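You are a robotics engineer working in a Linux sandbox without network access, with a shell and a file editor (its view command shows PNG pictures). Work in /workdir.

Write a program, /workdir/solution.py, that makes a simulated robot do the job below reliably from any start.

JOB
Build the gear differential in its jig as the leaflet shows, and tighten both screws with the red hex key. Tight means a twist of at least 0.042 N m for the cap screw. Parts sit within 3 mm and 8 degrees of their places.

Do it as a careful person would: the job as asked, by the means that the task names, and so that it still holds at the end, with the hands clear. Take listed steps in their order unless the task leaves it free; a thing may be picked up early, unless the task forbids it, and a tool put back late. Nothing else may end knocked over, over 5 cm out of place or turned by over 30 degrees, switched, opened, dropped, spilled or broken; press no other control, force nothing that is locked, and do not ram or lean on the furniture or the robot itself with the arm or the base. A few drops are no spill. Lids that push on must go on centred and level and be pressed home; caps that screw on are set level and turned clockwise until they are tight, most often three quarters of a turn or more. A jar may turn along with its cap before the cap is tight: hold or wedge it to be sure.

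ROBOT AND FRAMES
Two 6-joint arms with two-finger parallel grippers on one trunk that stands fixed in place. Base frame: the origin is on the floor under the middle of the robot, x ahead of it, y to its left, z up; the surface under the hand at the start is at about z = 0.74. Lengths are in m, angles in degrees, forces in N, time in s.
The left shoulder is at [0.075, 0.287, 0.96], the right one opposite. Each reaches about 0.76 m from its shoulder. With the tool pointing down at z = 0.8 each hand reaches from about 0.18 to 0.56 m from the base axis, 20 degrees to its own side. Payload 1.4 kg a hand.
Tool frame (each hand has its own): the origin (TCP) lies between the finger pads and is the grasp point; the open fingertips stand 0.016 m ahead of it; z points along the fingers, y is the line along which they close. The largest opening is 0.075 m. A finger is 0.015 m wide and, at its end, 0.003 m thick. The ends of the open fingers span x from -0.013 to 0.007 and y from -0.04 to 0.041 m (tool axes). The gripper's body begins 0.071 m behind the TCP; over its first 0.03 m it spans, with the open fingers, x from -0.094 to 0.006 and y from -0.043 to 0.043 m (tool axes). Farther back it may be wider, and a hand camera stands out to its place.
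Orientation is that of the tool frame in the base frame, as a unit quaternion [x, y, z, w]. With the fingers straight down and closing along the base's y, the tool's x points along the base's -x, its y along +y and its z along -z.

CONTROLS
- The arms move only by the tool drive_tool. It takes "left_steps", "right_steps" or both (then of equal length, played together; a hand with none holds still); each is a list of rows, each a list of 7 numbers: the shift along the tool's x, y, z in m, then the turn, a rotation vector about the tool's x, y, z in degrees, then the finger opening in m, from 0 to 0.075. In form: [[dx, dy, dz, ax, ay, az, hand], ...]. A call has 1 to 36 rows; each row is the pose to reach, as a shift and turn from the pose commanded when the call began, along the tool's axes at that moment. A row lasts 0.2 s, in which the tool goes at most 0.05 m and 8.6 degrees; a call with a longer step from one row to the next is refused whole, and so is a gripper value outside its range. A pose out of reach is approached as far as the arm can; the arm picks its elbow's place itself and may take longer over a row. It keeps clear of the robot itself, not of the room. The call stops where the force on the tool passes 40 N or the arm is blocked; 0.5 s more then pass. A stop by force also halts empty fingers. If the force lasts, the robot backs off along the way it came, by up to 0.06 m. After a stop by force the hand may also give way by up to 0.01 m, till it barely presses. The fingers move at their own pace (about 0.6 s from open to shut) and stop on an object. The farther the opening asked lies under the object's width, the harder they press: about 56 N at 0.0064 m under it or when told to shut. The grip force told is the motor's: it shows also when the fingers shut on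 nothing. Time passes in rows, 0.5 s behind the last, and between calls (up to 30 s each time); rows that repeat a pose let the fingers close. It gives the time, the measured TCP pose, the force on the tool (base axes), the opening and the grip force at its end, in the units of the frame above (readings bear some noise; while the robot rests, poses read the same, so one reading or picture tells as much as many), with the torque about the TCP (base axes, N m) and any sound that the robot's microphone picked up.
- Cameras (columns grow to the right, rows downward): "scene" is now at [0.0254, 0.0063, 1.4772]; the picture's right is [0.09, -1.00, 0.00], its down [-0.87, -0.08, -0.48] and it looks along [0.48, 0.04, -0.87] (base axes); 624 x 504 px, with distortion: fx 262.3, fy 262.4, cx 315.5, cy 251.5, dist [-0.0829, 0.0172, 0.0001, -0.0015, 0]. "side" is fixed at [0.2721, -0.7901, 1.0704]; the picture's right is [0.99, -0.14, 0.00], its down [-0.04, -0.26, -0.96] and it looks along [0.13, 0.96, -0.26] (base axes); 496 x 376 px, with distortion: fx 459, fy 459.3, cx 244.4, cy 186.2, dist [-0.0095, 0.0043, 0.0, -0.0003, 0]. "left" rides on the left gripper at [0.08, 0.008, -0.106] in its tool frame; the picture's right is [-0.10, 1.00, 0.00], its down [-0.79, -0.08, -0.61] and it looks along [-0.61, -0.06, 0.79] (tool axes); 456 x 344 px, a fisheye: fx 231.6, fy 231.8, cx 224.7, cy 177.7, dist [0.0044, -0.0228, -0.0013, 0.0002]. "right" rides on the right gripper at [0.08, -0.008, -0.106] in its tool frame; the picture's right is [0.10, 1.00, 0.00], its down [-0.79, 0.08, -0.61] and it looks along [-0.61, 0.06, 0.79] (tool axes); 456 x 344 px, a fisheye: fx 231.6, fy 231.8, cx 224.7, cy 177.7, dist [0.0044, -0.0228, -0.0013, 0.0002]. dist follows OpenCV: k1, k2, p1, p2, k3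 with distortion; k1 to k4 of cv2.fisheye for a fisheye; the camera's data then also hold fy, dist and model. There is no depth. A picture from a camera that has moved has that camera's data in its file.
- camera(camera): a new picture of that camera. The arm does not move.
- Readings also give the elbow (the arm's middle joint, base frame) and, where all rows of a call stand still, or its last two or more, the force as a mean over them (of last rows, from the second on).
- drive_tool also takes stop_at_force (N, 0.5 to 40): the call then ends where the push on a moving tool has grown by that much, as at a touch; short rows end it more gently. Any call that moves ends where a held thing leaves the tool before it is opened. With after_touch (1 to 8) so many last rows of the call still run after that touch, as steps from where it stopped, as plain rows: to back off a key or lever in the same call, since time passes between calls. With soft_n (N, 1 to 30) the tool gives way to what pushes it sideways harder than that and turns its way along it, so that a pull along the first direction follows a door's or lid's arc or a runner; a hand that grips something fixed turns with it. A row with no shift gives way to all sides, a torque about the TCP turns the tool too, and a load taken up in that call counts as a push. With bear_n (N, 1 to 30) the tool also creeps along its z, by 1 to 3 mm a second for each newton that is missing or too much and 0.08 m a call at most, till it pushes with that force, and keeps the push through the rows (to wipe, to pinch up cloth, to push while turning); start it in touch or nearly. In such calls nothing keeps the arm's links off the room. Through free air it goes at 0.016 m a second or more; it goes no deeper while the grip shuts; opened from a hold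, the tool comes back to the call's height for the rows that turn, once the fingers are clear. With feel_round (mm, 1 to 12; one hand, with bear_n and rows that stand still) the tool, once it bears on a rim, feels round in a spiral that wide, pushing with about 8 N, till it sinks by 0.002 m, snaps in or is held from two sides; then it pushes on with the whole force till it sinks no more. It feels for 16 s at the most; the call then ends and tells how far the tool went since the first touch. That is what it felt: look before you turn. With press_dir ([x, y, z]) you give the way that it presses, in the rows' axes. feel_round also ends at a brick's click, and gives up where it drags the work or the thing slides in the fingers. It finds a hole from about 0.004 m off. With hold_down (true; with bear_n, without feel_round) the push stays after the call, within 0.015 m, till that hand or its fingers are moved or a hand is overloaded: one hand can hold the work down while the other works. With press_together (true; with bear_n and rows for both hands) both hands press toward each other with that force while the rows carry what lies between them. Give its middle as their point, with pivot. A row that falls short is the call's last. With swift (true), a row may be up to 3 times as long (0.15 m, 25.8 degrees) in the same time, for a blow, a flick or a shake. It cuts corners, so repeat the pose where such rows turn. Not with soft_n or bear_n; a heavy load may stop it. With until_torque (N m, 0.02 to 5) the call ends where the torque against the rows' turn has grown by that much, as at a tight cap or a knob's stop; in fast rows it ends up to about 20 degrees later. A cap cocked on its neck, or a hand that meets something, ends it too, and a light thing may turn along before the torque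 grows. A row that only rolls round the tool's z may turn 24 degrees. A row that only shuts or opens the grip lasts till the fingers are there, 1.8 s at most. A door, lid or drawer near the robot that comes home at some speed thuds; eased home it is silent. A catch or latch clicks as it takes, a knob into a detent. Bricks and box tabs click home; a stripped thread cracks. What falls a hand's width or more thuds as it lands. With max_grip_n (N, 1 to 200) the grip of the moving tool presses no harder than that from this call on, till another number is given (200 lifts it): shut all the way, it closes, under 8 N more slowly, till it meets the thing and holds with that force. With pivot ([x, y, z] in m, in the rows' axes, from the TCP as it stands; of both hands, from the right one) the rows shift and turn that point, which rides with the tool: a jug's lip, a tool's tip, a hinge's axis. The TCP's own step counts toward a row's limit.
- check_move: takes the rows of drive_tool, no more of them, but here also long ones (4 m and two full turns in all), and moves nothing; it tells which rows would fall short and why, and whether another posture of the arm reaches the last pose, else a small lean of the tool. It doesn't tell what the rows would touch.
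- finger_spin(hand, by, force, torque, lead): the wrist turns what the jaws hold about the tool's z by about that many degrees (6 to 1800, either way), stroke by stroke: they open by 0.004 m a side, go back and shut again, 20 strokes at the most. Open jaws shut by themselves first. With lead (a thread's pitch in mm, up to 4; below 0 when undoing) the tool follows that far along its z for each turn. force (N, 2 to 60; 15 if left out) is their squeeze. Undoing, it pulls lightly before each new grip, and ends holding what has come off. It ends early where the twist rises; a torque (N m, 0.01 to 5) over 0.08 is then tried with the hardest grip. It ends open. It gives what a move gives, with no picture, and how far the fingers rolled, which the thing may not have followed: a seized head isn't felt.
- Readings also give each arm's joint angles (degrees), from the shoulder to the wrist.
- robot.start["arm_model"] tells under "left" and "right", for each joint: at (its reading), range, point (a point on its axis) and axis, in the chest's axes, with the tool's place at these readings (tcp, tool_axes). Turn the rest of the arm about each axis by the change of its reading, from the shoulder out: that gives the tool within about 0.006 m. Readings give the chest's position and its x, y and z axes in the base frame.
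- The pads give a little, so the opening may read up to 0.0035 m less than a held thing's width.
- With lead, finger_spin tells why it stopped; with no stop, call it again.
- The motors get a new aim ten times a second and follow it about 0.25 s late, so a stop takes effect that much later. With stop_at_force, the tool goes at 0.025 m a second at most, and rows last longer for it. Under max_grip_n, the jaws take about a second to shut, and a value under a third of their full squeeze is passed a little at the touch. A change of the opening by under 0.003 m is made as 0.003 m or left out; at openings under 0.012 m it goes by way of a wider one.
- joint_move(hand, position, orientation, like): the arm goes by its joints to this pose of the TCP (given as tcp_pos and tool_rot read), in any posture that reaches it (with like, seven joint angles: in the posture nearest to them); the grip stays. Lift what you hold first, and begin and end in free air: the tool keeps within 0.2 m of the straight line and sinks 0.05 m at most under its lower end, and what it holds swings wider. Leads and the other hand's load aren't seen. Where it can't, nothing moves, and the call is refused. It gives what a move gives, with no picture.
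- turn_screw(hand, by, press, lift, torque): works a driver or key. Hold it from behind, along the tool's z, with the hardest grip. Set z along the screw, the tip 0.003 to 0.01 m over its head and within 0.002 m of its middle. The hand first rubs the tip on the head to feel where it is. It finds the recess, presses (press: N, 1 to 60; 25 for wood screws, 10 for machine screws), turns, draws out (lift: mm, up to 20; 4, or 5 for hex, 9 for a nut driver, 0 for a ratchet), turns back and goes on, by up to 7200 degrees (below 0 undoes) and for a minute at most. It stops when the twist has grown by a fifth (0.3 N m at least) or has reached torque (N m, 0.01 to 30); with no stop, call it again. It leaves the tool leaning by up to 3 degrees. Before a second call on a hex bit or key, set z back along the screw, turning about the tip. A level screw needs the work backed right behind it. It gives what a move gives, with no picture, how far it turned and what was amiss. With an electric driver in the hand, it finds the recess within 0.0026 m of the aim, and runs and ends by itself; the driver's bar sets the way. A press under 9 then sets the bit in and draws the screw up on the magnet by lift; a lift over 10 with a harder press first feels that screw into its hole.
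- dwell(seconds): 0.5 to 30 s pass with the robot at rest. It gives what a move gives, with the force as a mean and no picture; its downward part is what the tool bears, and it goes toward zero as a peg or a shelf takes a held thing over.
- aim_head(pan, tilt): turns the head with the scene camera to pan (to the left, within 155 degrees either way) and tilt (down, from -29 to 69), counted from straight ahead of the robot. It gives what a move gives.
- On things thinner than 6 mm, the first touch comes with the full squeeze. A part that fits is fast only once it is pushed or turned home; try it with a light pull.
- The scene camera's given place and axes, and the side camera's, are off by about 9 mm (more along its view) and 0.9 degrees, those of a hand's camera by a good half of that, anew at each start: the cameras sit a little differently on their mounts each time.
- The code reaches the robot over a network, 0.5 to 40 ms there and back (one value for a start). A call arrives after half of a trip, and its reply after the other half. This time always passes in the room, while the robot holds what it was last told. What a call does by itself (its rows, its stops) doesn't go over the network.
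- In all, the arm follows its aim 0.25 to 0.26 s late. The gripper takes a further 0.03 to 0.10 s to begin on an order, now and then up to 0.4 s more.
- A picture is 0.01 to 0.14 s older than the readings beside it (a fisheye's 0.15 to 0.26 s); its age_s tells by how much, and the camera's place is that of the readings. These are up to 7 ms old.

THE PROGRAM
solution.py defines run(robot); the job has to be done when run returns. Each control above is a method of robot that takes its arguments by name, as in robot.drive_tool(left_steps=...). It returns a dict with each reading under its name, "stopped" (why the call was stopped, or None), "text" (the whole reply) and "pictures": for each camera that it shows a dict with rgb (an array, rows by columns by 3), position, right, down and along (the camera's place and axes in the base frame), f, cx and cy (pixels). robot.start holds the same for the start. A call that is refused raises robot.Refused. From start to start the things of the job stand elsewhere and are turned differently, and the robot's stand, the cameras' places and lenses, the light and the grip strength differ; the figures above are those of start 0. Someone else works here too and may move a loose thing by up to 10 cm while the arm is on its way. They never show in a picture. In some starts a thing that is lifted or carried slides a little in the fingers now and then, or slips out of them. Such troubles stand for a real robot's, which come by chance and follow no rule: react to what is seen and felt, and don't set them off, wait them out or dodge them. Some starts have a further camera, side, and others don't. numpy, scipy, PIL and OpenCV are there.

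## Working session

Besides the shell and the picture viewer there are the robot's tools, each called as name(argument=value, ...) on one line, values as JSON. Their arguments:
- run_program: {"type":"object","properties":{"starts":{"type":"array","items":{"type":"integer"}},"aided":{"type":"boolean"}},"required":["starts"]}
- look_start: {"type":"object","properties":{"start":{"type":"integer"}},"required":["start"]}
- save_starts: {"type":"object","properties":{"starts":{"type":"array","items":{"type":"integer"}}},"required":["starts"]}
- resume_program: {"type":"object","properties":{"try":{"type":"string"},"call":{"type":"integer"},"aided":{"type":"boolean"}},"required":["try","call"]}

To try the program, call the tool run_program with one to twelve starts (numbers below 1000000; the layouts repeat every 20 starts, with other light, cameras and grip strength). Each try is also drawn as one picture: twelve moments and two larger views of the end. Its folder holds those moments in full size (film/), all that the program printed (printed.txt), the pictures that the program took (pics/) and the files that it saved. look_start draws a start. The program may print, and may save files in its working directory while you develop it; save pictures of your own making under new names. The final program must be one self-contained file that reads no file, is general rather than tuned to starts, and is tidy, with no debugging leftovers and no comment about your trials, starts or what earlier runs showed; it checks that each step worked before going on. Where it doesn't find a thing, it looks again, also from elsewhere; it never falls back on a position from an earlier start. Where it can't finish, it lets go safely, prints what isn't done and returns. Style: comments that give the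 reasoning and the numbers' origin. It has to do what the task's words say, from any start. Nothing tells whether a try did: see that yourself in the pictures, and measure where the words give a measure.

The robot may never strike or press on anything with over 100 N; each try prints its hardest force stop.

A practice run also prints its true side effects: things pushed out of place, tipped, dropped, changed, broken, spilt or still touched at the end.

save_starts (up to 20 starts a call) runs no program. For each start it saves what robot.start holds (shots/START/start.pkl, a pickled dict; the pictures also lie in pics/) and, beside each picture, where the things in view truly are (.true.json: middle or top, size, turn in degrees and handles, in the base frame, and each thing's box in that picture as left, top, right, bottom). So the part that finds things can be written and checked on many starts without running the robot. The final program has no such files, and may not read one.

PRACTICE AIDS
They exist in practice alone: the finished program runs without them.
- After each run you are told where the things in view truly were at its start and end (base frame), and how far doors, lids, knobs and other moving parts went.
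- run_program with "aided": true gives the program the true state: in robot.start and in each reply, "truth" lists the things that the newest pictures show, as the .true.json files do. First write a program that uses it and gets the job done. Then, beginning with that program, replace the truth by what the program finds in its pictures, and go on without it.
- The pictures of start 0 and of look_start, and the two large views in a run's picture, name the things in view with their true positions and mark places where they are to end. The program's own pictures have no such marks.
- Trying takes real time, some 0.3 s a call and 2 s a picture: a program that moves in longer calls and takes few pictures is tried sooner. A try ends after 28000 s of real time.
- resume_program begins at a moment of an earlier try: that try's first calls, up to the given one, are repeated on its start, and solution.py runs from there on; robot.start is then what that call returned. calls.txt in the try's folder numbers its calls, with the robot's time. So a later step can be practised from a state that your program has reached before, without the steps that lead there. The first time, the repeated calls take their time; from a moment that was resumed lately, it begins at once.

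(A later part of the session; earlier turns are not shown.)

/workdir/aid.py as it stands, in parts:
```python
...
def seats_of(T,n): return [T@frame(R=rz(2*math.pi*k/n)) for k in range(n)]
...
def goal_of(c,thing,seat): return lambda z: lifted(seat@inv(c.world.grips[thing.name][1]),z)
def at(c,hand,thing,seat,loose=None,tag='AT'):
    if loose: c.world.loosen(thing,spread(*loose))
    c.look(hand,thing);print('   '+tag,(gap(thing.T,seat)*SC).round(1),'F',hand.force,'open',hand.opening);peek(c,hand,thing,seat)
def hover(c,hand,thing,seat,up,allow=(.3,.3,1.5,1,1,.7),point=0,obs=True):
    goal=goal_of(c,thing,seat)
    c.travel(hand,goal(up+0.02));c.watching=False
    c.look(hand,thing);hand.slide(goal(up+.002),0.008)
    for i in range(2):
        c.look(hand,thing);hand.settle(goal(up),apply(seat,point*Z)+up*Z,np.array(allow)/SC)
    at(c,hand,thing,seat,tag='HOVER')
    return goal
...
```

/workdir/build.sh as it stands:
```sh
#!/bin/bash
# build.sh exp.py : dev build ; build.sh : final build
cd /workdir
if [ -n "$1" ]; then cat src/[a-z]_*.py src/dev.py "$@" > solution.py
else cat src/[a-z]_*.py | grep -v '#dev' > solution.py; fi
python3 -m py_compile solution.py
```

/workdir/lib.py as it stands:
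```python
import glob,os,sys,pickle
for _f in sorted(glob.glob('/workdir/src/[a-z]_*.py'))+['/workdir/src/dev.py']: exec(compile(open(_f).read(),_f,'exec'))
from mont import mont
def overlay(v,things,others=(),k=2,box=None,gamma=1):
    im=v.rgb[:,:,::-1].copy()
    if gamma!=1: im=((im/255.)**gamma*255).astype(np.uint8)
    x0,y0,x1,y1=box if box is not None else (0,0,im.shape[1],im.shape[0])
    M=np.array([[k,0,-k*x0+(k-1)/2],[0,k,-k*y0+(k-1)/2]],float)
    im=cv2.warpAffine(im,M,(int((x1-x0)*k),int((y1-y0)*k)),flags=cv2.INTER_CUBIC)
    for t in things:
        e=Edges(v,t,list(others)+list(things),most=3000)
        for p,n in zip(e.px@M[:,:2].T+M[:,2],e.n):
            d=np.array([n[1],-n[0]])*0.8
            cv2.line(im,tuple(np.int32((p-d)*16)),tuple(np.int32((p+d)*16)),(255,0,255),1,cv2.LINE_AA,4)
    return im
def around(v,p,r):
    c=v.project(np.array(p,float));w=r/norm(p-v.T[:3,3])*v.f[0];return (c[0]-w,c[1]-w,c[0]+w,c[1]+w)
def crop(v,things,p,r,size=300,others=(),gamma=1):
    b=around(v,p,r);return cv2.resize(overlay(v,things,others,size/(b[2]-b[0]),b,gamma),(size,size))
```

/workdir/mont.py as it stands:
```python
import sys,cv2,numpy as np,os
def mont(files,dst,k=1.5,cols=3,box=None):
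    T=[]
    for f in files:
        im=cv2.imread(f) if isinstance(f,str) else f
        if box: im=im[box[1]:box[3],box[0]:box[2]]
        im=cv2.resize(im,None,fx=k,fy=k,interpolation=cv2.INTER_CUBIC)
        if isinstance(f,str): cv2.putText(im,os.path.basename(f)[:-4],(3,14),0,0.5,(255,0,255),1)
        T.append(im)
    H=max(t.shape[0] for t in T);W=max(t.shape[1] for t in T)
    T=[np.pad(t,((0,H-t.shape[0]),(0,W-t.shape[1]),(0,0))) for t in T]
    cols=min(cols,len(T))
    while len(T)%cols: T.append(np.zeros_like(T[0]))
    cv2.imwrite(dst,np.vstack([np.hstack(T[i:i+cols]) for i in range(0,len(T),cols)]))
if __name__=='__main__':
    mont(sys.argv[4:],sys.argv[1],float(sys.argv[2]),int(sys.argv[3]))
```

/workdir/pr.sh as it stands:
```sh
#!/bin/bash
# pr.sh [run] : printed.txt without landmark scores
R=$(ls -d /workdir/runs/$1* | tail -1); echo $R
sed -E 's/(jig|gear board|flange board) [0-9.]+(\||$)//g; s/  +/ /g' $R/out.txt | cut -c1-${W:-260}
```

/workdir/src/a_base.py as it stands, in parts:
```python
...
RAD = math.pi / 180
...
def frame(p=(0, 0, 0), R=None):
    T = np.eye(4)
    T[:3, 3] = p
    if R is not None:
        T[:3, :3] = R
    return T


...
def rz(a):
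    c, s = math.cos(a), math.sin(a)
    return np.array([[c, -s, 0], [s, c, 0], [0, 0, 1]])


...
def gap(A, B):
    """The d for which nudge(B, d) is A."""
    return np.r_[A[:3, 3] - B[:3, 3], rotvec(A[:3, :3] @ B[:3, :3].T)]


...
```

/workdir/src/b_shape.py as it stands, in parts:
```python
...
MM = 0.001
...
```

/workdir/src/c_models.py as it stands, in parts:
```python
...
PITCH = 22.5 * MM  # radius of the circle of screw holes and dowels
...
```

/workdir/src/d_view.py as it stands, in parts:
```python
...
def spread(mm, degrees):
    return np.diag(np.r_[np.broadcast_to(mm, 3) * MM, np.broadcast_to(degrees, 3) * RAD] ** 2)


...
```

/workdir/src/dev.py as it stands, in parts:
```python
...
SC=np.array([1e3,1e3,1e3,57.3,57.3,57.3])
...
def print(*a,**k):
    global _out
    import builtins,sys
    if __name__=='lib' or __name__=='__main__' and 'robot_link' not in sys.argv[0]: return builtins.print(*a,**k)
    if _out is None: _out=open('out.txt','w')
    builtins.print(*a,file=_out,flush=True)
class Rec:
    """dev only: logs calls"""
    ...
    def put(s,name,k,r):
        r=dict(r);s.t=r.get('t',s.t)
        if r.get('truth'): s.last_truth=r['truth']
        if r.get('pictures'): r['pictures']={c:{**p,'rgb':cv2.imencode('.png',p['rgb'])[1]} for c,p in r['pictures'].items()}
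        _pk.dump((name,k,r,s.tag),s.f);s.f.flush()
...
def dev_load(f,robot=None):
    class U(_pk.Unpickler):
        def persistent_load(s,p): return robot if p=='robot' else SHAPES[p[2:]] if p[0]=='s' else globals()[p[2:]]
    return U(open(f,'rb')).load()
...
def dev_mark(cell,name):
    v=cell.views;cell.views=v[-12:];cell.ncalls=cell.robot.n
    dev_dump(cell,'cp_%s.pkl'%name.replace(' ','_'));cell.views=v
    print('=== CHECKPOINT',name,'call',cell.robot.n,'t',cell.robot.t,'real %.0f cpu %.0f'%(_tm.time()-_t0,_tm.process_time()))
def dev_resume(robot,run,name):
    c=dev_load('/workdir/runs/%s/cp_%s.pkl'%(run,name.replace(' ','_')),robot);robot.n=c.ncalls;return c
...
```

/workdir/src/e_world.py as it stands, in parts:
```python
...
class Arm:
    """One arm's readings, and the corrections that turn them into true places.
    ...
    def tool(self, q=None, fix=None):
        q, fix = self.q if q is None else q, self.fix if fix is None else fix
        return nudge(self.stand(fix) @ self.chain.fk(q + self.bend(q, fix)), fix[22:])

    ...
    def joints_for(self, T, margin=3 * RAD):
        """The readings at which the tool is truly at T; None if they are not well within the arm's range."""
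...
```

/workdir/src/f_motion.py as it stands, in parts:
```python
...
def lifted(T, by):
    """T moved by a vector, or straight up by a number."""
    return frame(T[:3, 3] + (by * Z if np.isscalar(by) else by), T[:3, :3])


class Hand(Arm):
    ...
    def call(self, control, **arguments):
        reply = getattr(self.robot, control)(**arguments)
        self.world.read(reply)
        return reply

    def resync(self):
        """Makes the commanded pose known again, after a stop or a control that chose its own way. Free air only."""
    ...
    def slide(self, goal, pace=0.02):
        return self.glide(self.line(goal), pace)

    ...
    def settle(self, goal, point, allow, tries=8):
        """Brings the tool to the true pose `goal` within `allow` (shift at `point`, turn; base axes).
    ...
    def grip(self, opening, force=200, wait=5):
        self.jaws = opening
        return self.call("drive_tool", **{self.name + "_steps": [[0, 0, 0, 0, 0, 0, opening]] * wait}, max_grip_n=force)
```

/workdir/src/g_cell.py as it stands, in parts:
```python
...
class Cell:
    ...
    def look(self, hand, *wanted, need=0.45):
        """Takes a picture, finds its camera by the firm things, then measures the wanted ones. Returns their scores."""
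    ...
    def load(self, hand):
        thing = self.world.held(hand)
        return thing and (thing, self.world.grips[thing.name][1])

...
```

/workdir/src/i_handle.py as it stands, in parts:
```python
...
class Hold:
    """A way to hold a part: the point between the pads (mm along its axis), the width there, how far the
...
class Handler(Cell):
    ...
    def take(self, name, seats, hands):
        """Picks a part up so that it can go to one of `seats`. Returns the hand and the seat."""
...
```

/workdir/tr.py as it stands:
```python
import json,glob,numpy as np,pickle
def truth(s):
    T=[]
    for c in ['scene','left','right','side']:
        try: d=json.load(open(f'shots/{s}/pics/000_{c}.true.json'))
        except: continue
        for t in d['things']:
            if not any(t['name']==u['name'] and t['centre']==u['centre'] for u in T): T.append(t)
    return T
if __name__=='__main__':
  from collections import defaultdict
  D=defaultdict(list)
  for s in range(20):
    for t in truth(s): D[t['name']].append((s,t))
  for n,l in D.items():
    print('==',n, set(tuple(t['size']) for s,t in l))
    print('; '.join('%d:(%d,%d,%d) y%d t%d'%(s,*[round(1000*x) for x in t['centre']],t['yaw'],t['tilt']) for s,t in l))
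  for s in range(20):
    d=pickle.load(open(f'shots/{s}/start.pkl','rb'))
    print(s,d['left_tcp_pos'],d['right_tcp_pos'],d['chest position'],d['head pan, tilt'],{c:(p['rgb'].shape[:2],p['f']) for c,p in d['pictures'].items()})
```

resume_program(try="016_start1", call=312, aided=true)

```text
start 1: the program ran to its end; ended at 428 s after 8 calls; force stops 0; side effects: dif crown is still touched; picture: runs/017_start1/film.png
truly, at the start (base frame, m): differential case middle [0.245, 0.128, 0.762], turned 81.0 degrees; sun gear middle [0.364, 0.384, 0.759], turned 28.0 degrees; planet cross middle [0.46, 0.142, 0.748], turned 54.0 degrees; sun gear middle [0.41, 0.285, 0.767], turned -90.0 degrees; gasket middle [0.29, -0.144, 0.758], turned -85.0 degrees; ring gear middle [0.461, -0.132, 0.75], turned 102.0 degrees; hub bearing middle [0.283, -0.215, 0.76], turned -85.0 degrees; drive cup middle [0.27, 0.192, 0.759], turned 57.0 degrees; cap screw middle [0.36, -0.135, 0.757], turned -175.0 degrees; cap screw middle [0.293, -0.259, 0.757], turned -130.0 degrees; red hex key middle [0.397, -0.229, 0.795], turned -85.0 degrees; flange board middle [0.339, -0.186, 0.762], turned -85.0 degrees; differential jig middle [0.355, 0.02, 0.761], turned -90.0 degrees; gear board middle [0.355, 0.23, 0.759], turned -90.0 degrees
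truly, at the end (base frame, m): differential case middle [0.355, 0.02, 0.791], turned 89.0 degrees; sun gear middle [0.344, 0.464, 0.75], turned 25.0 degrees; sun gear middle [0.355, 0.02, 0.823], turned -137.0 degrees; ring gear middle [0.355, 0.02, 0.819], turned 89.0 degrees; hub bearing middle [0.283, -0.215, 0.76], turned -85.0 degrees; drive cup middle [0.27, 0.192, 0.759], turned 57.0 degrees; cap screw middle [0.356, 0.042, 0.815], turned -159.0 degrees; cap screw middle [0.293, -0.259, 0.757], turned -130.0 degrees; differential jig middle [0.355, 0.02, 0.761], turned -90.0 degrees; gear board middle [0.355, 0.23, 0.759], turned -90.0 degrees; flange board middle [0.339, -0.186, 0.762], turned -85.0 degrees; red hex key middle [0.397, -0.229, 0.795], turned -85.0 degrees; differential leaflet middle [0.681, 0.074, 0.873], turned -104.0 degrees
```

```bash
cd /workdir && W=700 ./pr.sh 017
```

```text
/workdir/runs/017_start1
 look 314 right ring 0.56|case 0.28|first screw 0.33 [-0. 0.6 -1. 0.3 0.3 -0. ] v0.6 m0
 AT [-0.5 -0.8 7.3 -0.1 0. -0. ] F [0. 0.4 1.2] open 0.0054
 [315 drive_tool] stopped in row 10 (right hand): it sank and bears again, or is held from two sides; the commanded pose is now the measured one | t: 416.1 ; the right tool went since the first touch: [0.0009, 0.0015, -0.0098] ; stopped in row 10 (right hand): it sank and bears again, or is held from two sides; the commanded pose is now the measured one
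t: 416.1
left_tcp_pos: [0.2516, 0.4263, 0.9804]
left_tool_rot: [-0.006, 1.0, -0.002, 0.01]
left_ft_force: [-0.7, 0.6, 0.9]
left_mean force: [-0.12, -0.13, 0.0]
left_wrist_torque: [0.0, -0.01, 0.0]
left_opening: 0.0194
left_grip_force: 0.1
left_joint angles: [-28.8, -1.8, 0.0, 106.1, 74.9, 89.2, -28.1]
left_elbow: [0.07, 0.306, 1.224]
right_tcp_pos: [0.3503, 0.0413, 0.8335]
right_tool_rot: [-0.695, 0.719, 0.012, -0.013]
right_ft_force: [0.1, -0.1, 2.3]
right_mean force: [-0.44, -0.15, 5.94]
right_wrist_torque: [0.07, 0.04, 0.0]
right_opening: 0.0054
right_grip_force: 58.8
right_joint angles: [52.3, 55.9, 0.0, 55.7, 69.6, 88.4, -35.7]
right_elbow: [0.2061, -0.1111, 1.108]
right joints allow a turn about the tool's z of: [160.0, -80.0]
the right tool went since the first touch: [0.0009, 0.0015, -0.0098]
chest position: [-0.0001, 0.0, 0.9602]
chest axes: [[1.0, 0.0, 0.0], [0.0, 1.0, 0.0], [0.0, 0.0, 1.0]]
head pan, tilt: [11.1, 61.6]
stopped in row 10 (right hand): it sank and bears again, or is held from two sides; the commanded pose is now the measured one
 POS [ 1.6 0.5 -2.7 0.3 -0.9 -0.1]
 look 316 right ring 0.52|case 0.24|first screw 0.25 [ 0. 1.3 3.8 -3. 0.4 -0.1] v2.5 m11
 AT [ 0.8 0.6 -2.6 0.4 -0.9 -0.1] F [ 0.1 -0.1 2.3] open 0.0054
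=== CHECKPOINT felt call 316 t 416.1 real 54 cpu 1
 [317 finger_spin] the twist at the wrist rose to the torque asked for | t: 427.2 ; fingers rolled: 6.0 ; strokes: 2 ; stopped: the twist at the wrist rose to the torque asked for
t: 427.2
left_tcp_pos: [0.2516, 0.4263, 0.9804]
left_tool_rot: [-0.006, 1.0, -0.002, 0.01]
left_ft_force: [-0.5, -0.1, -0.1]
left_mean force: [0.08, 0.08, 0.14]
left_wrist_torque: [0.01, -0.02, 0.03]
left_opening: 0.0194
left_grip_force: 0.1
left_joint angles: [-28.8, -1.8, 0.0, 106.1, 74.9, 89.2, -28.1]
left_elbow: [0.07, 0.306, 1.224]
right_tcp_pos: [0.3503, 0.0411, 0.8333]
right_tool_rot: [-0.629, 0.777, 0.011, -0.013]
right_ft_force: [1.4, 4.1, 2.3]
right_mean force: [1.69, 2.98, 1.47]
right_wrist_torque: [-0.02, 0.01, 0.02]
right_opening: 0.013
right_grip_force: 0.1
right_joint angles: [51.5, 57.1, 0.0, 53.5, 70.6, 88.4, -26.5]
right_elbow: [0.21, -0.1109, 1.103]
chest position: [-0.0001, 0.0, 0.9602]
chest axes: [[1.0, 0.0, 0.0], [0.0, 1.0, 0.0], [0.0, 0.0, 1.0]]
head pan, tilt: [11.1, 61.6]
fingers rolled: 6.0
strokes: 2
stopped: the twist at the wrist rose to the torque asked for
 POS [ 1. 0. -3. 0.3 -1.2 -10.1] [ 51.516 57.109 53.499 70.592 -1.604 -26.498] 0.013
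 look 318 right ring 0.52|case 0.25|
 TRUTH cap screw [356. 42. 815.] -159.0 0 [0.806, 0.824]
 TRUTH cap screw [ 293. -259. 757.] -130.0 0 [0.748, 0.766]
[{'name': 'cap screw', 'centre': [0.356, 0.042, 0.815], 'size': [0.007, 0.007, 0.018], 'yaw': -159.0, 'tilt': 0, 'foot_top_z': [0.806, 0.824]}, {'name': 'cap screw', 'centre': [0.293, -0.259, 0.757], 'size': [0.007, 0.007, 0.018], 'yaw': -130.0, 'tilt': 0, 'foot_top_z': [0.748, 0.766]}]
=== CHECKPOINT spun call 320 t 427.2 real 74 cpu 1
```

```bash
cd /workdir && cat > exp10.py <<'E'
def screws(robot,cam='right'):
    robot.camera(camera=cam);print('   TRUTH',[(t['name'],t['centre'],t['yaw'],t['tilt']) for t in robot.last_truth if 'screw' in t['name'] or 'key' in t['name'] or 'case' in t['name']])
def run(robot):
    robot=Rec(robot);c=dev_resume(robot,'017_start1','felt');case=c.things['case']
    C=lambda z,x=0:case.T@frame([x,0,z*MM])
    hand=c.right;thing=c.things['first screw'];seat=C(37.5,PITCH)
    hand.grip(.012);thing.T=seat;c.world.put(thing,spread(.3,1));hand.slide(lifted(hand.tool(),.04),.01);c.look(hand,thing);screws(robot)
    top=C(37.5+18,PITCH)
    hand,seat=c.take('key',seats_of(top,36),[c.right]);key=c.things['key']
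    hand.slide(lifted(hand.tool(),.025),.01);c.look(hand,key)
    dev_mark(c,'key held')
    goal=hover(c,hand,key,seat,.005,(.5,.5,1.5,1,1,3));c.seat=seat;dev_mark(c,'key hover')
    r=hand.call('turn_screw',hand='right',by=720,press=8,torque=0.06);hand.aim=None
    print(r['text']);print('   POS',(gap(key.T,seat)*SC).round(1));at(c,hand,key,seat,(1,2));screws(robot)
    dev_mark(c,'turned')
E
./build.sh aid.py exp10.py
```

```text
(no output)
```

resume_program(try="017_start1", call=316, aided=true)

```text
start 1: the program crashed; ended at 463 s after 34 calls; force stops 0; side effects: dif key is still touched; picture: runs/018_start1/film.png
truly, at the start (base frame, m): differential case middle [0.245, 0.128, 0.762], turned 81.0 degrees; sun gear middle [0.364, 0.384, 0.759], turned 28.0 degrees; planet cross middle [0.46, 0.142, 0.748], turned 54.0 degrees; sun gear middle [0.41, 0.285, 0.767], turned -90.0 degrees; gasket middle [0.29, -0.144, 0.758], turned -85.0 degrees; ring gear middle [0.461, -0.132, 0.75], turned 102.0 degrees; hub bearing middle [0.283, -0.215, 0.76], turned -85.0 degrees; drive cup middle [0.27, 0.192, 0.759], turned 57.0 degrees; cap screw middle [0.36, -0.135, 0.757], turned -175.0 degrees; cap screw middle [0.293, -0.259, 0.757], turned -130.0 degrees; red hex key middle [0.397, -0.229, 0.795], turned -85.0 degrees; flange board middle [0.339, -0.186, 0.762], turned -85.0 degrees; differential jig middle [0.355, 0.02, 0.761], turned -90.0 degrees; gear board middle [0.355, 0.23, 0.759], turned -90.0 degrees
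truly, at the end (base frame, m): differential case middle [0.355, 0.02, 0.791], turned 90.0 degrees; sun gear middle [0.344, 0.464, 0.75], turned 25.0 degrees; sun gear middle [0.354, 0.02, 0.823], turned -136.0 degrees; ring gear middle [0.354, 0.02, 0.819], turned 89.0 degrees; hub bearing middle [0.283, -0.215, 0.76], turned -85.0 degrees; drive cup middle [0.27, 0.192, 0.759], turned 57.0 degrees; cap screw middle [0.293, -0.259, 0.757], turned -130.0 degrees; red hex key middle [0.356, 0.042, 0.88], turned -30.0 degrees; differential jig middle [0.355, 0.02, 0.761], turned -90.0 degrees; gear board middle [0.355, 0.23, 0.759], turned -90.0 degrees; flange board middle [0.339, -0.186, 0.762], turned -85.0 degrees; differential leaflet middle [0.681, 0.074, 0.873], turned -104.0 degrees
Traceback (most recent call last):
  File "solution.py", line 1417, in run
    r=hand.call('turn_screw',hand='right',by=720,press=8,torque=0.06);hand.aim=None
  File "solution.py", line 878, in call
    reply = getattr(self.robot, control)(**arguments)
  File "solution.py", line 1281, in f
    try: r=getattr(s.r,name)(**k)
           ~~~~~~~~~~~~~~~~~^^^^^
Refused: null is not a number from 0 to 20
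```

```bash
cd /workdir && W=700 ./pr.sh 018 | grep -v '^left_\|^chest\|^head'
```

```text
/workdir/runs/018_start1
 look 319 right ring 0.57|case 0.22|first screw 0.65 [-0. 0.7 -2.5 1.5 0.2 0. ] v0.8 m2
 TRUTH [('differential case', [0.355, 0.02, 0.791], 90.0, 0), ('cap screw', [0.355, 0.042, 0.815], -150.0, 0), ('cap screw', [0.293, -0.259, 0.757], -130.0, 0), ('red hex key', [0.397, -0.229, 0.795], -85.0, 0)]
plan key right -0.53 [ 18. 26. 108. 47. -3. -76.] [ 54. 40. 66. 74. -3. -94.] 0.0292
 look 323 right key 0.82 [ 0.3 0.8 -2. -0.3 -0.2 -0.2] v3.3 m3
 look 325 right key 0.81 [-0. 0.7 -1.1 -0.3 -0.2 -0.1] v1.0 m2
 settle 2 [ 2.42 -0.15 3.82 0.03 -0.93 -0.12]
 look 330 right key 0.77 [-0.1 0.6 -1. -0.3 -0.3 0. ] v1.1 m2
 settle 3 [ 0.04 -0.17 0.12 -0.25 -0.47 -0.66]
 look 334 right key 0.74 [ 0.1 0.2 -0.5 -0.2 -0.2 -0.1] v0.9 m1
 settle 0 [-0.02 -0.1 0.03 -0.35 -0.58 -0.72]
gripped 0.013 [ 0.2 -0.3 -0.1 0.4 0.6 0.7]
 look 337 right key 0.62 [-0.6 0.1 -0.8 0.1 0.3 1.4] v4.5 m1
in hand 0.013 [-0.3 0.6 0.5 0.3 0.3 -0.7]
 look 339 right key 0.62 [-0.2 0.8 -0.6 0.6 0.1 0.1] v1.0 m1
=== CHECKPOINT key held call 339 t 444.6 real 53 cpu 2
route right 47 -10.8 [0.019 0.017]
 look 342 right key 0.63 [-0.1 0.1 -0.3 0.1 0. 0.1] v0.8 m0
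 look 344 right ring 0.62|key 0.46 [-0.1 0.1 -0.3 -0. -0.1 0.1] v0.7 m0
 settle 3 [-0.15 -0.03 -0.88 0.22 -0.05 -2.12]
 look 348 right ring 0.69|key 0.47 [-0.1 0. -0.2 -0. 0. 0.1] v0.7 m0
 settle 0 [ 0.15 0.18 -0.73 0.24 -0.01 -2.15]
 look 349 right ring 0.70|key 0.46 [-0.1 0. -0.2 -0. 0. 0.1] v0.7 m0
 HOVER [-0.2 -0.1 5.6 -0.3 0. 2.2] F [-0.2 -0.9 -0.2] open 0.013
=== CHECKPOINT key hover call 349 t 462.5 real 72 cpu 6
REFUSED turn_screw null is not a number from 0 to 20
```

```bash
cd /workdir && cat >> aid.py <<'E'
def screws(robot,cam='right'):
    robot.camera(camera=cam);print('   TRUTH',[(t['name'],t['centre'],t['yaw'],t['tilt']) for t in robot.last_truth if 'screw' in t['name'] or 'key' in t['name'] or 'case' in t['name']])
E
cat > exp10.py <<'E'
def run(robot):
    robot=Rec(robot);c=dev_resume(robot,'018_start1','key hover');hand=c.right;key=c.things['key'];seat=c.seat
    for i in range(2):
        r=hand.call('turn_screw',hand='right',by=720,press=8,torque=0.06,lift=5);hand.aim=None
        print(r['text']);print('   POS',(gap(key.T,seat)*SC).round(1));at(c,hand,key,seat,(1,2));screws(robot);screws(robot,'scene')
        dev_mark(c,'turned%d'%i)
E
./build.sh aid.py exp10.py
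```

```text
(no output)
```

resume_program(try="018_start1", call=349, aided=true)

```text
start 1: the program ran to its end; ended at 511 s after 8 calls; force stops 0; side effects: dif key is still touched; picture: runs/019_start1/film.png
truly, at the start (base frame, m): differential case middle [0.245, 0.128, 0.762], turned 81.0 degrees; sun gear middle [0.364, 0.384, 0.759], turned 28.0 degrees; planet cross middle [0.46, 0.142, 0.748], turned 54.0 degrees; sun gear middle [0.41, 0.285, 0.767], turned -90.0 degrees; gasket middle [0.29, -0.144, 0.758], turned -85.0 degrees; ring gear middle [0.461, -0.132, 0.75], turned 102.0 degrees; hub bearing middle [0.283, -0.215, 0.76], turned -85.0 degrees; drive cup middle [0.27, 0.192, 0.759], turned 57.0 degrees; cap screw middle [0.36, -0.135, 0.757], turned -175.0 degrees; cap screw middle [0.293, -0.259, 0.757], turned -130.0 degrees; red hex key middle [0.397, -0.229, 0.795], turned -85.0 degrees; flange board middle [0.339, -0.186, 0.762], turned -85.0 degrees; differential jig middle [0.355, 0.02, 0.761], turned -90.0 degrees; gear board middle [0.355, 0.23, 0.759], turned -90.0 degrees
truly, at the end (base frame, m): differential case middle [0.355, 0.02, 0.791], turned 90.0 degrees; sun gear middle [0.344, 0.464, 0.75], turned 25.0 degrees; sun gear middle [0.355, 0.02, 0.823], turned -136.0 degrees; ring gear middle [0.354, 0.019, 0.819], turned 90.0 degrees; hub bearing middle [0.283, -0.215, 0.76], turned -85.0 degrees; drive cup middle [0.27, 0.192, 0.759], turned 57.0 degrees; cap screw middle [0.355, 0.042, 0.815], turned -156.0 degrees; cap screw middle [0.293, -0.259, 0.757], turned -130.0 degrees; red hex key middle [0.382, 0.069, 0.806], turned -61.0 degrees; differential jig middle [0.355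, 0.02, 0.761], turned -90.0 degrees; gear board middle [0.355, 0.23, 0.759], turned -90.0 degrees; flange board middle [0.339, -0.186, 0.762], turned -85.0 degrees; differential leaflet middle [0.681, 0.074, 0.873], turned -104.0 degrees
```

```bash
cd /workdir && W=900 ./pr.sh 019 | grep -v '^left_\|^chest\|^head'
```

```text
/workdir/runs/019_start1
 [350 turn_screw] the bit has slid off the head | t: 487.0 ; turned: 0.0 ; stopped: the bit has slid off the head
t: 487.0
right_tcp_pos: [0.3396, 0.0426, 0.8546]
right_tool_rot: [0.929, -0.311, 0.151, -0.131]
right_ft_force: [0.1, 1.0, -1.8]
right_wrist_torque: [0.03, -0.04, -0.04]
right_opening: 0.013
right_grip_force: 58.3
right_joint angles: [61.7, 28.9, 0.0, 103.8, 29.0, 104.4, -83.6]
right_elbow: [0.1301, -0.17, 1.191]
turned: 0.0
stopped: the bit has slid off the head
 POS [ 22.8 13.1 -46.7 8.2 -23.4 -4.1]
 look 351 right ring 0.47|key 0.70 [-0.1 0.2 0. 0.9 0.6 -0.1] v4.7 m0
 AT [ 20.7 14.4 -48.7 9.1 -22.8 -4.2] F [ 0.1 1. -1.8] open 0.013
 TRUTH [('differential case', [0.355, 0.02, 0.791], 90.0, 0), ('cap screw', [0.293, -0.259, 0.757], -130.0, 0), ('red hex key', [0.357, 0.049, 0.821], -38.0, 25)]
 TRUTH [('differential case', [0.355, 0.02, 0.791], 90.0, 0), ('cap screw', [0.293, -0.259, 0.757], -130.0, 0), ('red hex key', [0.357, 0.049, 0.821], -38.0, 25)]
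=== CHECKPOINT turned0 call 353 t 487.0 real 87 cpu 1
 [354 turn_screw] the bit has slid off the head | t: 510.2 ; turned: 0.0 ; stopped: the bit has slid off the head
t: 510.2
right_tcp_pos: [0.3518, 0.0586, 0.8273]
right_tool_rot: [0.786, -0.435, 0.255, -0.359]
right_ft_force: [1.6, 1.3, -1.2]
right_wrist_torque: [0.03, -0.02, 0.05]
right_opening: 0.013
right_grip_force: 57.8
right_joint angles: [66.0, 34.0, 0.0, 122.6, -21.2, 120.8, -69.0]
right_elbow: [0.128, -0.1471, 1.179]
turned: 0.0
stopped: the bit has slid off the head
 POS [ 63.1 45.1 -46.8 32.3 -43.3 -23.3]
 look 355 right ring 0.54|case 0.21|key 0.62 [ 0.2 0.4 -0.3 -0.8 -0. 0.2] v4.4 m0
 AT [ 63.7 44.5 -48.5 31.7 -43.4 -22.8] F [ 1.6 1.3 -1.2] open 0.013
 TRUTH [('differential case', [0.355, 0.02, 0.791], 90.0, 0), ('cap screw', [0.355, 0.042, 0.815], -156.0, 0), ('cap screw', [0.293, -0.259, 0.757], -130.0, 0), ('red hex key', [0.382, 0.069, 0.806], -61.0, 53)]
 TRUTH [('differential case', [0.355, 0.02, 0.791], 90.0, 0), ('cap screw', [0.355, 0.042, 0.815], -156.0, 0), ('cap screw', [0.293, -0.259, 0.757], -130.0, 0), ('red hex key', [0.382, 0.069, 0.806], -61.0, 53)]
=== CHECKPOINT turned1 call 357 t 510.2 real 130 cpu 2
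```

View /workdir/runs/019_start1/film.png

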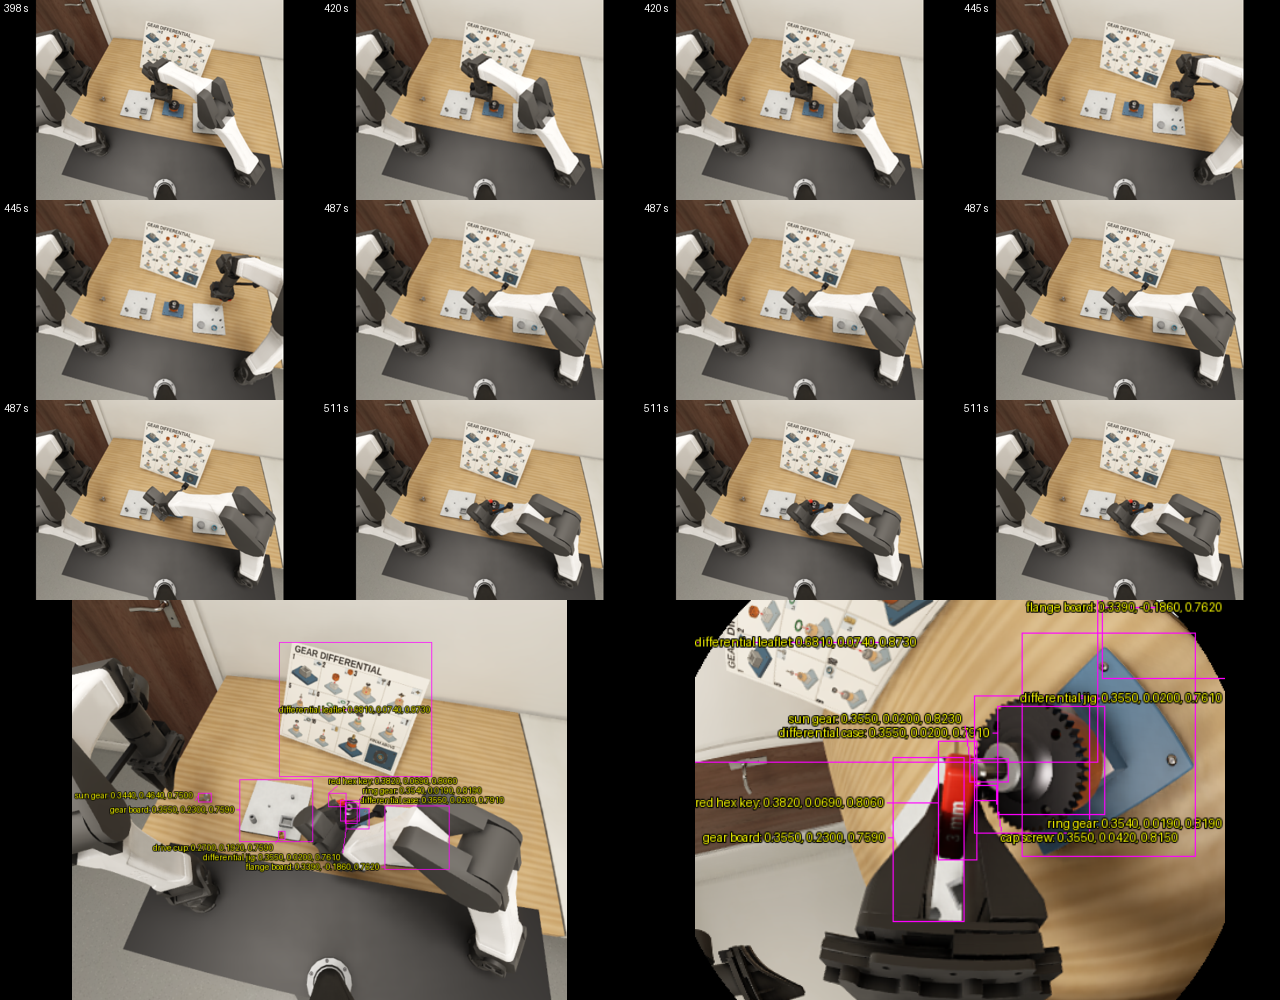

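```bash
cd /workdir && ls runs/019_start1/film; tail -12 runs/019_start1/calls.txt | cut -c1-300; cat runs/019_start1/printed.txt
```

```text
00_398s.png
01_420s.png
02_420s.png
03_445s.png
04_445s.png
05_487s.png
06_487s.png
07_487s.png
08_487s.png
09_511s.png
10_511s.png
11_511s.png
346 461.0 s drive_tool
347 462.5 s drive_tool
348 462.6 s camera
349 462.8 s camera
350 487.0 s turn_screw
351 487.0 s camera
352 487.4 s camera
353 487.4 s camera
354 510.2 s turn_screw
355 510.3 s camera
356 510.6 s camera
357 510.7 s camera
```

```bash
cd /workdir && cat >> aid.py <<'E'
def tipat(c,hand,key,seat,tag='',look=True):
    if look: c.look(hand,key)
    print('   TIP',tag,((key.T[:3,3]-seat[:3,3])*1e3).round(2),'rot',(gap(key.T,seat)[3:]/RAD).round(1),'F',hand.force,'roll %.0f'%(hand.q[5]/RAD))
def about(T,point,a): return frame(point)@frame(R=rz(a*RAD))@frame(-point)@T
E
cat > exp10.py <<'E'
def run(robot):
    robot=Rec(robot);c=dev_resume(robot,'018_start1','key hover');hand=c.right;key=c.things['key'];seat=c.seat;p=seat[:3,3]
    print(hand.chain.lo/RAD,hand.chain.hi/RAD)
    goal=goal_of(c,key,seat)
    hand.slide(goal(.0025),.003);c.look(hand,key)
    hand.settle(goal(.0015),p+.0015*Z,np.array((.3,.3,1,1,1,4))/SC);tipat(c,hand,key,seat,'settled');dev_mark(c,'near')
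    for z in(-.001,-.003,-.006):
        hand.slide(goal(z),.003);tipat(c,hand,key,seat,z);screws(robot)
    for a in(-20,-40,-60,-90,-120,-150,-180):
        hand.slide(about(goal(-.006),p,a),.02);tipat(c,hand,key,seat,a);screws(robot)
    dev_mark(c,'rolled')
E
./build.sh aid.py exp10.py
```

```text
(no output)
```

resume_program(try="018_start1", call=349, aided=true)

```text
start 1: the program crashed; ended at 490 s after 29 calls; force stops 0; side effects: dif key is still touched; picture: runs/020_start1/film.png
truly, at the start (base frame, m): differential case middle [0.245, 0.128, 0.762], turned 81.0 degrees; sun gear middle [0.364, 0.384, 0.759], turned 28.0 degrees; planet cross middle [0.46, 0.142, 0.748], turned 54.0 degrees; sun gear middle [0.41, 0.285, 0.767], turned -90.0 degrees; gasket middle [0.29, -0.144, 0.758], turned -85.0 degrees; ring gear middle [0.461, -0.132, 0.75], turned 102.0 degrees; hub bearing middle [0.283, -0.215, 0.76], turned -85.0 degrees; drive cup middle [0.27, 0.192, 0.759], turned 57.0 degrees; cap screw middle [0.36, -0.135, 0.757], turned -175.0 degrees; cap screw middle [0.293, -0.259, 0.757], turned -130.0 degrees; red hex key middle [0.397, -0.229, 0.795], turned -85.0 degrees; flange board middle [0.339, -0.186, 0.762], turned -85.0 degrees; differential jig middle [0.355, 0.02, 0.761], turned -90.0 degrees; gear board middle [0.355, 0.23, 0.759], turned -90.0 degrees
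truly, at the end (base frame, m): differential case middle [0.355, 0.02, 0.791], turned 89.0 degrees; sun gear middle [0.344, 0.464, 0.75], turned 25.0 degrees; sun gear middle [0.354, 0.02, 0.823], turned -137.0 degrees; ring gear middle [0.355, 0.02, 0.819], turned 89.0 degrees; hub bearing middle [0.283, -0.215, 0.76], turned -85.0 degrees; drive cup middle [0.27, 0.192, 0.759], turned 57.0 degrees; cap screw middle [0.293, -0.259, 0.757], turned -130.0 degrees; red hex key middle [0.355, 0.042, 0.869], turned -91.0 degrees; differential jig middle [0.355, 0.02, 0.761], turned -90.0 degrees; gear board middle [0.355, 0.23, 0.759], turned -90.0 degrees; flange board middle [0.339, -0.186, 0.762], turned -85.0 degrees; differential leaflet middle [0.681, 0.074, 0.873], turned -104.0 degrees
Traceback (most recent call last):
  File "solution.py", line 1420, in run
    hand.slide(about(goal(-.006),p,a),.02);tipat(c,hand,key,seat,a);screws(robot)
    ~~~~~~~~~~^^^^^^^^^^^^^^^^^^^^^^^^^^^^
  File "solution.py", line 950, in slide
    return self.glide(self.line(goal), pace)
           ~~~~~~~~~~^^^^^^^^^^^^^^^^^^^^^^^
  File "solution.py", line 936, in glide
    raise Trouble(f"the {self.name} arm can't reach there")
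<run_path>.Trouble: the right arm can't reach there
```

```bash
cd /workdir && W=900 ./pr.sh 020 | grep -v '^left_\|^chest\|^head\| look'
```

```text
/workdir/runs/020_start1
[-148. -88. 2. -88. -88. -118.] [173. 118. 175. 88. 88. 118.]
 settle 7 [ 0.05 -0.19 1.29 0.35 0.05 -0.44]
 TIP settled [ 0.14 -0.31 0.22] rot [-0.4 -0.1 0.4] F [ 0.1 -0.8 -0.1] roll -93
=== CHECKPOINT near call 360 t 475.1 real 11 cpu 1
 TIP -0.001 [-0.7 -1.26 -3.23] rot [-0.1 0.2 -0.1] F [-1. -1.8 -0.6] roll -93
 TRUTH [('differential case', [0.355, 0.02, 0.791], 90.0, 0), ('cap screw', [0.293, -0.259, 0.757], -130.0, 0), ('red hex key', [0.355, 0.041, 0.871], -32.0, 1)]
 TIP -0.003 [-0.14 0.02 -3.31] rot [-0. 0.1 -0. ] F [-0.8 -1.2 -0.4] roll -93
 TRUTH [('differential case', [0.355, 0.02, 0.791], 90.0, 0), ('cap screw', [0.293, -0.259, 0.757], -130.0, 0), ('red hex key', [0.356, 0.042, 0.871], -32.0, 1)]
 TIP -0.006 [-0.1 0.02 -3.36] rot [-0. 0. -0.] F [0.2 0.2 1.9] roll -93
 TRUTH [('differential case', [0.355, 0.02, 0.791], 90.0, 0), ('cap screw', [0.293, -0.259, 0.757], -130.0, 0), ('red hex key', [0.356, 0.042, 0.871], -32.0, 1)]
 TIP -20 [-0.32 0.79 -3.9 ] rot [ 0. 0. -19.9] F [-0.6 0.1 1.1] roll -73
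 TRUTH [('differential case', [0.355, 0.02, 0.791], 90.0, 0), ('cap screw', [0.293, -0.259, 0.757], -130.0, 0), ('red hex key', [0.355, 0.042, 0.87], -52.0, 0)]
 TIP -40 [-0.61 1.41 -6. ] rot [ -0.2 0.3 -39.6] F [1.9 2.4 1.7] roll -54
 TRUTH [('differential case', [0.355, 0.02, 0.791], 90.0, 0), ('cap screw', [0.293, -0.259, 0.757], -130.0, 0), ('red hex key', [0.355, 0.043, 0.868], -71.0, 1)]
 TIP -60 [ 0.47 1.69 -5.93] rot [ 0.3 0.1 -59.7] F [-3.3 -3.6 -3.3] roll -36
 TRUTH [('differential case', [0.355, 0.02, 0.791], 89.0, 0), ('cap screw', [0.293, -0.259, 0.757], -130.0, 0), ('red hex key', [0.355, 0.042, 0.868], -91.0, 0)]
```

```bash
cd /workdir && python3 - <<'E'
from lib import *
for r,n in(('013','upper_sun'),('014','gasket'),('014','ring'),('016','first_screw_held'),('016','first_screw_hover'),('018','key_held'),('018','key_hover'),('020','near')):
    c=dev_load('runs/%s_start1/cp_%s.pkl'%(r,n))
    print(r,n,{k:(c.things[k].T[:3,3]*1e3).round(1).tolist() for k in('case','ring','key','flange board','gear board','upper sun')})
print(c.right.chain.l,c.right.chain.tip,c.right.chain.base)
print(c.right.fix*np.r_[[57.3]*6,SC,SC,[57.3]*4,SC])
E
python3 show.py 018 334 339 344 349 -r 70 -b -s 380 -c 4
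```

```text
013 upper_sun {'case': [354.8, 19.6, 768.3], 'ring': [461.0, -132.0, 739.5], 'key': [397.0, -229.0, 748.0], 'flange board': [338.5, -184.7, 740.0], 'gear board': [355.2, 229.4, 740.0], 'upper sun': [354.1, 19.4, 840.9]}
014 gasket {'case': [354.8, 19.6, 768.3], 'ring': [461.0, -132.0, 739.5], 'key': [397.0, -229.0, 748.0], 'flange board': [338.6, -184.8, 740.0], 'gear board': [355.3, 229.3, 740.0], 'upper sun': [354.1, 19.4, 840.9]}
014 ring {'case': [354.8, 19.6, 768.4], 'ring': [354.1, 19.5, 807.4], 'key': [397.0, -229.0, 748.0], 'flange board': [338.5, -184.9, 739.9], 'gear board': [355.1, 229.3, 740.0], 'upper sun': [354.1, 19.5, 840.9]}
016 first_screw_held {'case': [354.8, 19.6, 768.4], 'ring': [354.7, 19.6, 808.2], 'key': [397.0, -229.0, 748.0], 'flange board': [338.5, -184.9, 740.0], 'gear board': [355.1, 229.3, 740.0], 'upper sun': [354.1, 19.5, 840.9]}
016 first_screw_hover {'case': [354.8, 19.6, 768.4], 'ring': [354.5, 19.4, 808.1], 'key': [397.0, -229.0, 748.0], 'flange board': [338.5, -184.9, 740.0], 'gear board': [355.1, 229.3, 740.0], 'upper sun': [354.1, 19.5, 840.9]}
018 key_held {'case': [354.8, 19.6, 768.4], 'ring': [354.5, 19.4, 808.1], 'key': [394.2, -228.8, 802.5], 'flange board': [338.5, -184.8, 740.0], 'gear board': [355.1, 229.3, 740.0], 'upper sun': [354.2, 19.5, 840.9]}
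018 key_hover {'case': [354.8, 19.6, 768.4], 'ring': [354.6, 19.6, 807.9], 'key': [354.7, 42.0, 829.5], 'flange board': [338.5, -184.9, 740.0], 'gear board': [355.1, 229.3, 740.0], 'upper sun': [354.1, 19.5, 840.9]}
020 near {'case': [354.8, 19.6, 768.4], 'ring': [354.6, 19.7, 807.8], 'key': [355.0, 41.8, 824.1], 'flange board': [338.5, -184.9, 740.0], 'gear board': [355.1, 229.3, 740.0], 'upper sun': [354.2, 19.5, 840.9]}
[0.02  0.264 0.252 0.074] [ 0.044 -0.     0.166] [ 0.06 -0.3   0.96]
[ 0.316 -0.034 -0.03  -0.076  2.464 -1.165 -0.626  6.03   0.243 -0.088 -0.789  0.012  1.156 -4.196  0.559  0.196  0.011 -0.337  0.387  0.227  0.244  1.058 -0.926 -0.546
 -0.51   0.03  -0.18   0.079]
[334, 339, 344, 349]
```

View /workdir/view/a.png

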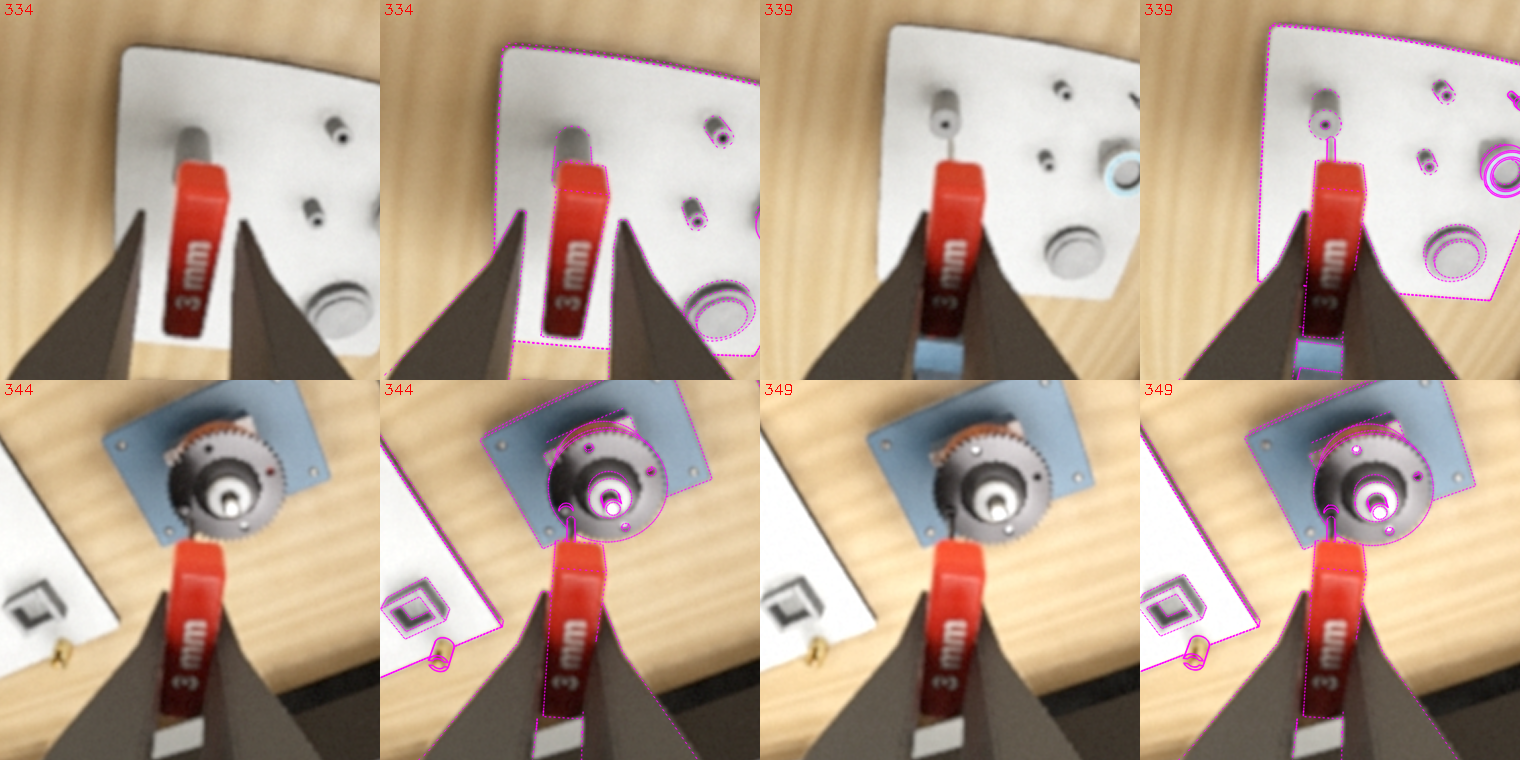

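```bash
cd /workdir && cat > t9.py <<'E'
from lib import *
from tr import truth
st=pickle.load(open('shots/1/start.pkl','rb'));A={h:Arm(st,h) for h in('left','right')}
done=set()
for s in range(20):
    T=truth(s);j=[t for t in T if 'jig' in t['name']];k=[t for t in T if 'key' in t['name']]
    if not j: print(s,'no jig');continue
    j=j[0]['centre']
    out=[]
    for lean in(0,10,15,20,25,30,35,40,45):
        g=Hold(86,13.2,24,200).frame(0,lean);w=[]
        for dy in(-.0225,.0225):
            ok=[all(A['right'].joints_for(frame([j[0],j[1]+dy,z],rz(a*RAD))@g,4*RAD) is not None for z in(.815,.83)) for a in range(-180,540,5)]
            w.append(max([len(list(v))*5-5 for k_,v in itertools.groupby(ok) if k_]+[0]))
        out.append(min(w))
    print(s,j[:2],k and k[0]['centre'][:2],out)
E
python3 t9.py
```

```text
0 [0.355, 0.02] [0.389, -0.218] [70, 225, 220, 200, 190, 185, 180, 175, 170]
1 [0.355, 0.02] [0.397, -0.229] [70, 225, 220, 200, 190, 185, 180, 175, 170]
2 [0.355, -0.03] [0.419, -0.293] [230, 230, 220, 220, 210, 200, 195, 190, 180]
3 [0.355, -0.03] [0.413, -0.272] [230, 230, 220, 220, 210, 200, 195, 190, 180]
4 [0.505, -0.03] [0.545, -0.292] [0, 0, 0, 10, 95, 115, 125, 135, 140]
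5 [0.455, -0.08] [0.484, -0.327] [50, 225, 205, 190, 185, 180, 175, 170, 170]
6 [0.455, 0.12] [0.511, -0.151] [0, 0, 0, 0, 0, 0, 35, 75, 90]
7 [0.355, 0.02] [0.433, -0.241] [70, 225, 220, 200, 190, 185, 180, 175, 170]
8 no jig
9 [0.455, 0.12] [0.521, -0.141] [0, 0, 0, 0, 0, 0, 35, 75, 90]
10 [0.405, 0.02] [0.461, -0.215] [15, 150, 160, 165, 165, 165, 160, 160, 160]
11 [0.355, -0.03] [0.422, -0.291] [230, 230, 220, 220, 210, 200, 195, 190, 180]
12 [0.405, -0.08] [0.46, -0.338] [230, 230, 220, 220, 210, 200, 190, 190, 180]
13 [0.355, -0.03] [0.395, -0.269] [230, 230, 220, 220, 210, 200, 195, 190, 180]
14 [0.405, 0.07] [0.467, -0.191] [0, 0, 0, 80, 115, 130, 140, 145, 145]
15 [0.355, -0.03] [0.421, -0.285] [230, 230, 220, 220, 210, 200, 195, 190, 180]
16 [0.355, 0.07] [0.41, -0.188] [15, 20, 155, 155, 160, 165, 165, 160, 160]
17 [0.355, 0.02] [0.41, -0.238] [70, 225, 220, 200, 190, 185, 180, 175, 170]
18 [0.505, -0.03] [0.512, -0.273] [0, 0, 0, 10, 95, 115, 125, 135, 140]
19 [0.355, 0.07] [0.38, -0.176] [15, 20, 155, 155, 160, 165, 165, 160, 160]
```

```bash
cd /workdir
cat > exp9.py <<'E'
def run(robot):
    robot=Rec(robot);c=dev_resume(robot,'017_start1','felt');case=c.things['case']
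    hand=c.right;thing=c.things['first screw'];seat=c.seat
    hand.grip(.012);T=hand.tool();c.world.put(thing,spread(1,1));screws(robot)
    hand.slide(lifted(T,.006),.004);hand.resync()
    hand.settle(lifted(T,.0025),T[:3,3],np.array((.5,.5,.5,2,2,2))/SC)
    for i in range(3):
        r=hand.call('finger_spin',hand='right',by=360,lead=.7,force=8);print(r['text'].split('\n')[-3:])
        print('   POS',(gap(hand.tool(),T)*SC).round(1),hand.q/RAD,hand.opening);screws(robot)
        dev_mark(c,'spun%d'%i)
E
./build.sh aid.py exp9.py
```

```text
(no output)
```

resume_program(try="017_start1", call=316, aided=true)

```text
start 1: the program ran to its end; ended at 502 s after 14 calls; force stops 0; side effects: none; picture: runs/021_start1/film.png
truly, at the start (base frame, m): differential case middle [0.245, 0.128, 0.762], turned 81.0 degrees; sun gear middle [0.364, 0.384, 0.759], turned 28.0 degrees; planet cross middle [0.46, 0.142, 0.748], turned 54.0 degrees; sun gear middle [0.41, 0.285, 0.767], turned -90.0 degrees; gasket middle [0.29, -0.144, 0.758], turned -85.0 degrees; ring gear middle [0.461, -0.132, 0.75], turned 102.0 degrees; hub bearing middle [0.283, -0.215, 0.76], turned -85.0 degrees; drive cup middle [0.27, 0.192, 0.759], turned 57.0 degrees; cap screw middle [0.36, -0.135, 0.757], turned -175.0 degrees; cap screw middle [0.293, -0.259, 0.757], turned -130.0 degrees; red hex key middle [0.397, -0.229, 0.795], turned -85.0 degrees; flange board middle [0.339, -0.186, 0.762], turned -85.0 degrees; differential jig middle [0.355, 0.02, 0.761], turned -90.0 degrees; gear board middle [0.355, 0.23, 0.759], turned -90.0 degrees
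truly, at the end (base frame, m): differential case middle [0.355, 0.02, 0.791], turned 89.0 degrees; sun gear middle [0.344, 0.464, 0.75], turned 25.0 degrees; sun gear middle [0.354, 0.02, 0.823], turned -168.0 degrees; ring gear middle [0.355, 0.02, 0.819], turned 89.0 degrees; hub bearing middle [0.283, -0.215, 0.76], turned -85.0 degrees; drive cup middle [0.27, 0.192, 0.759], turned 57.0 degrees; cap screw middle [0.355, 0.042, 0.814], turned 89.0 degrees; cap screw middle [0.293, -0.259, 0.757], turned -130.0 degrees; differential jig middle [0.355, 0.02, 0.761], turned -90.0 degrees; gear board middle [0.355, 0.23, 0.759], turned -90.0 degrees; flange board middle [0.339, -0.186, 0.762], turned -85.0 degrees; red hex key middle [0.397, -0.229, 0.795], turned -85.0 degrees; differential leaflet middle [0.681, 0.074, 0.873], turned -104.0 degrees
```

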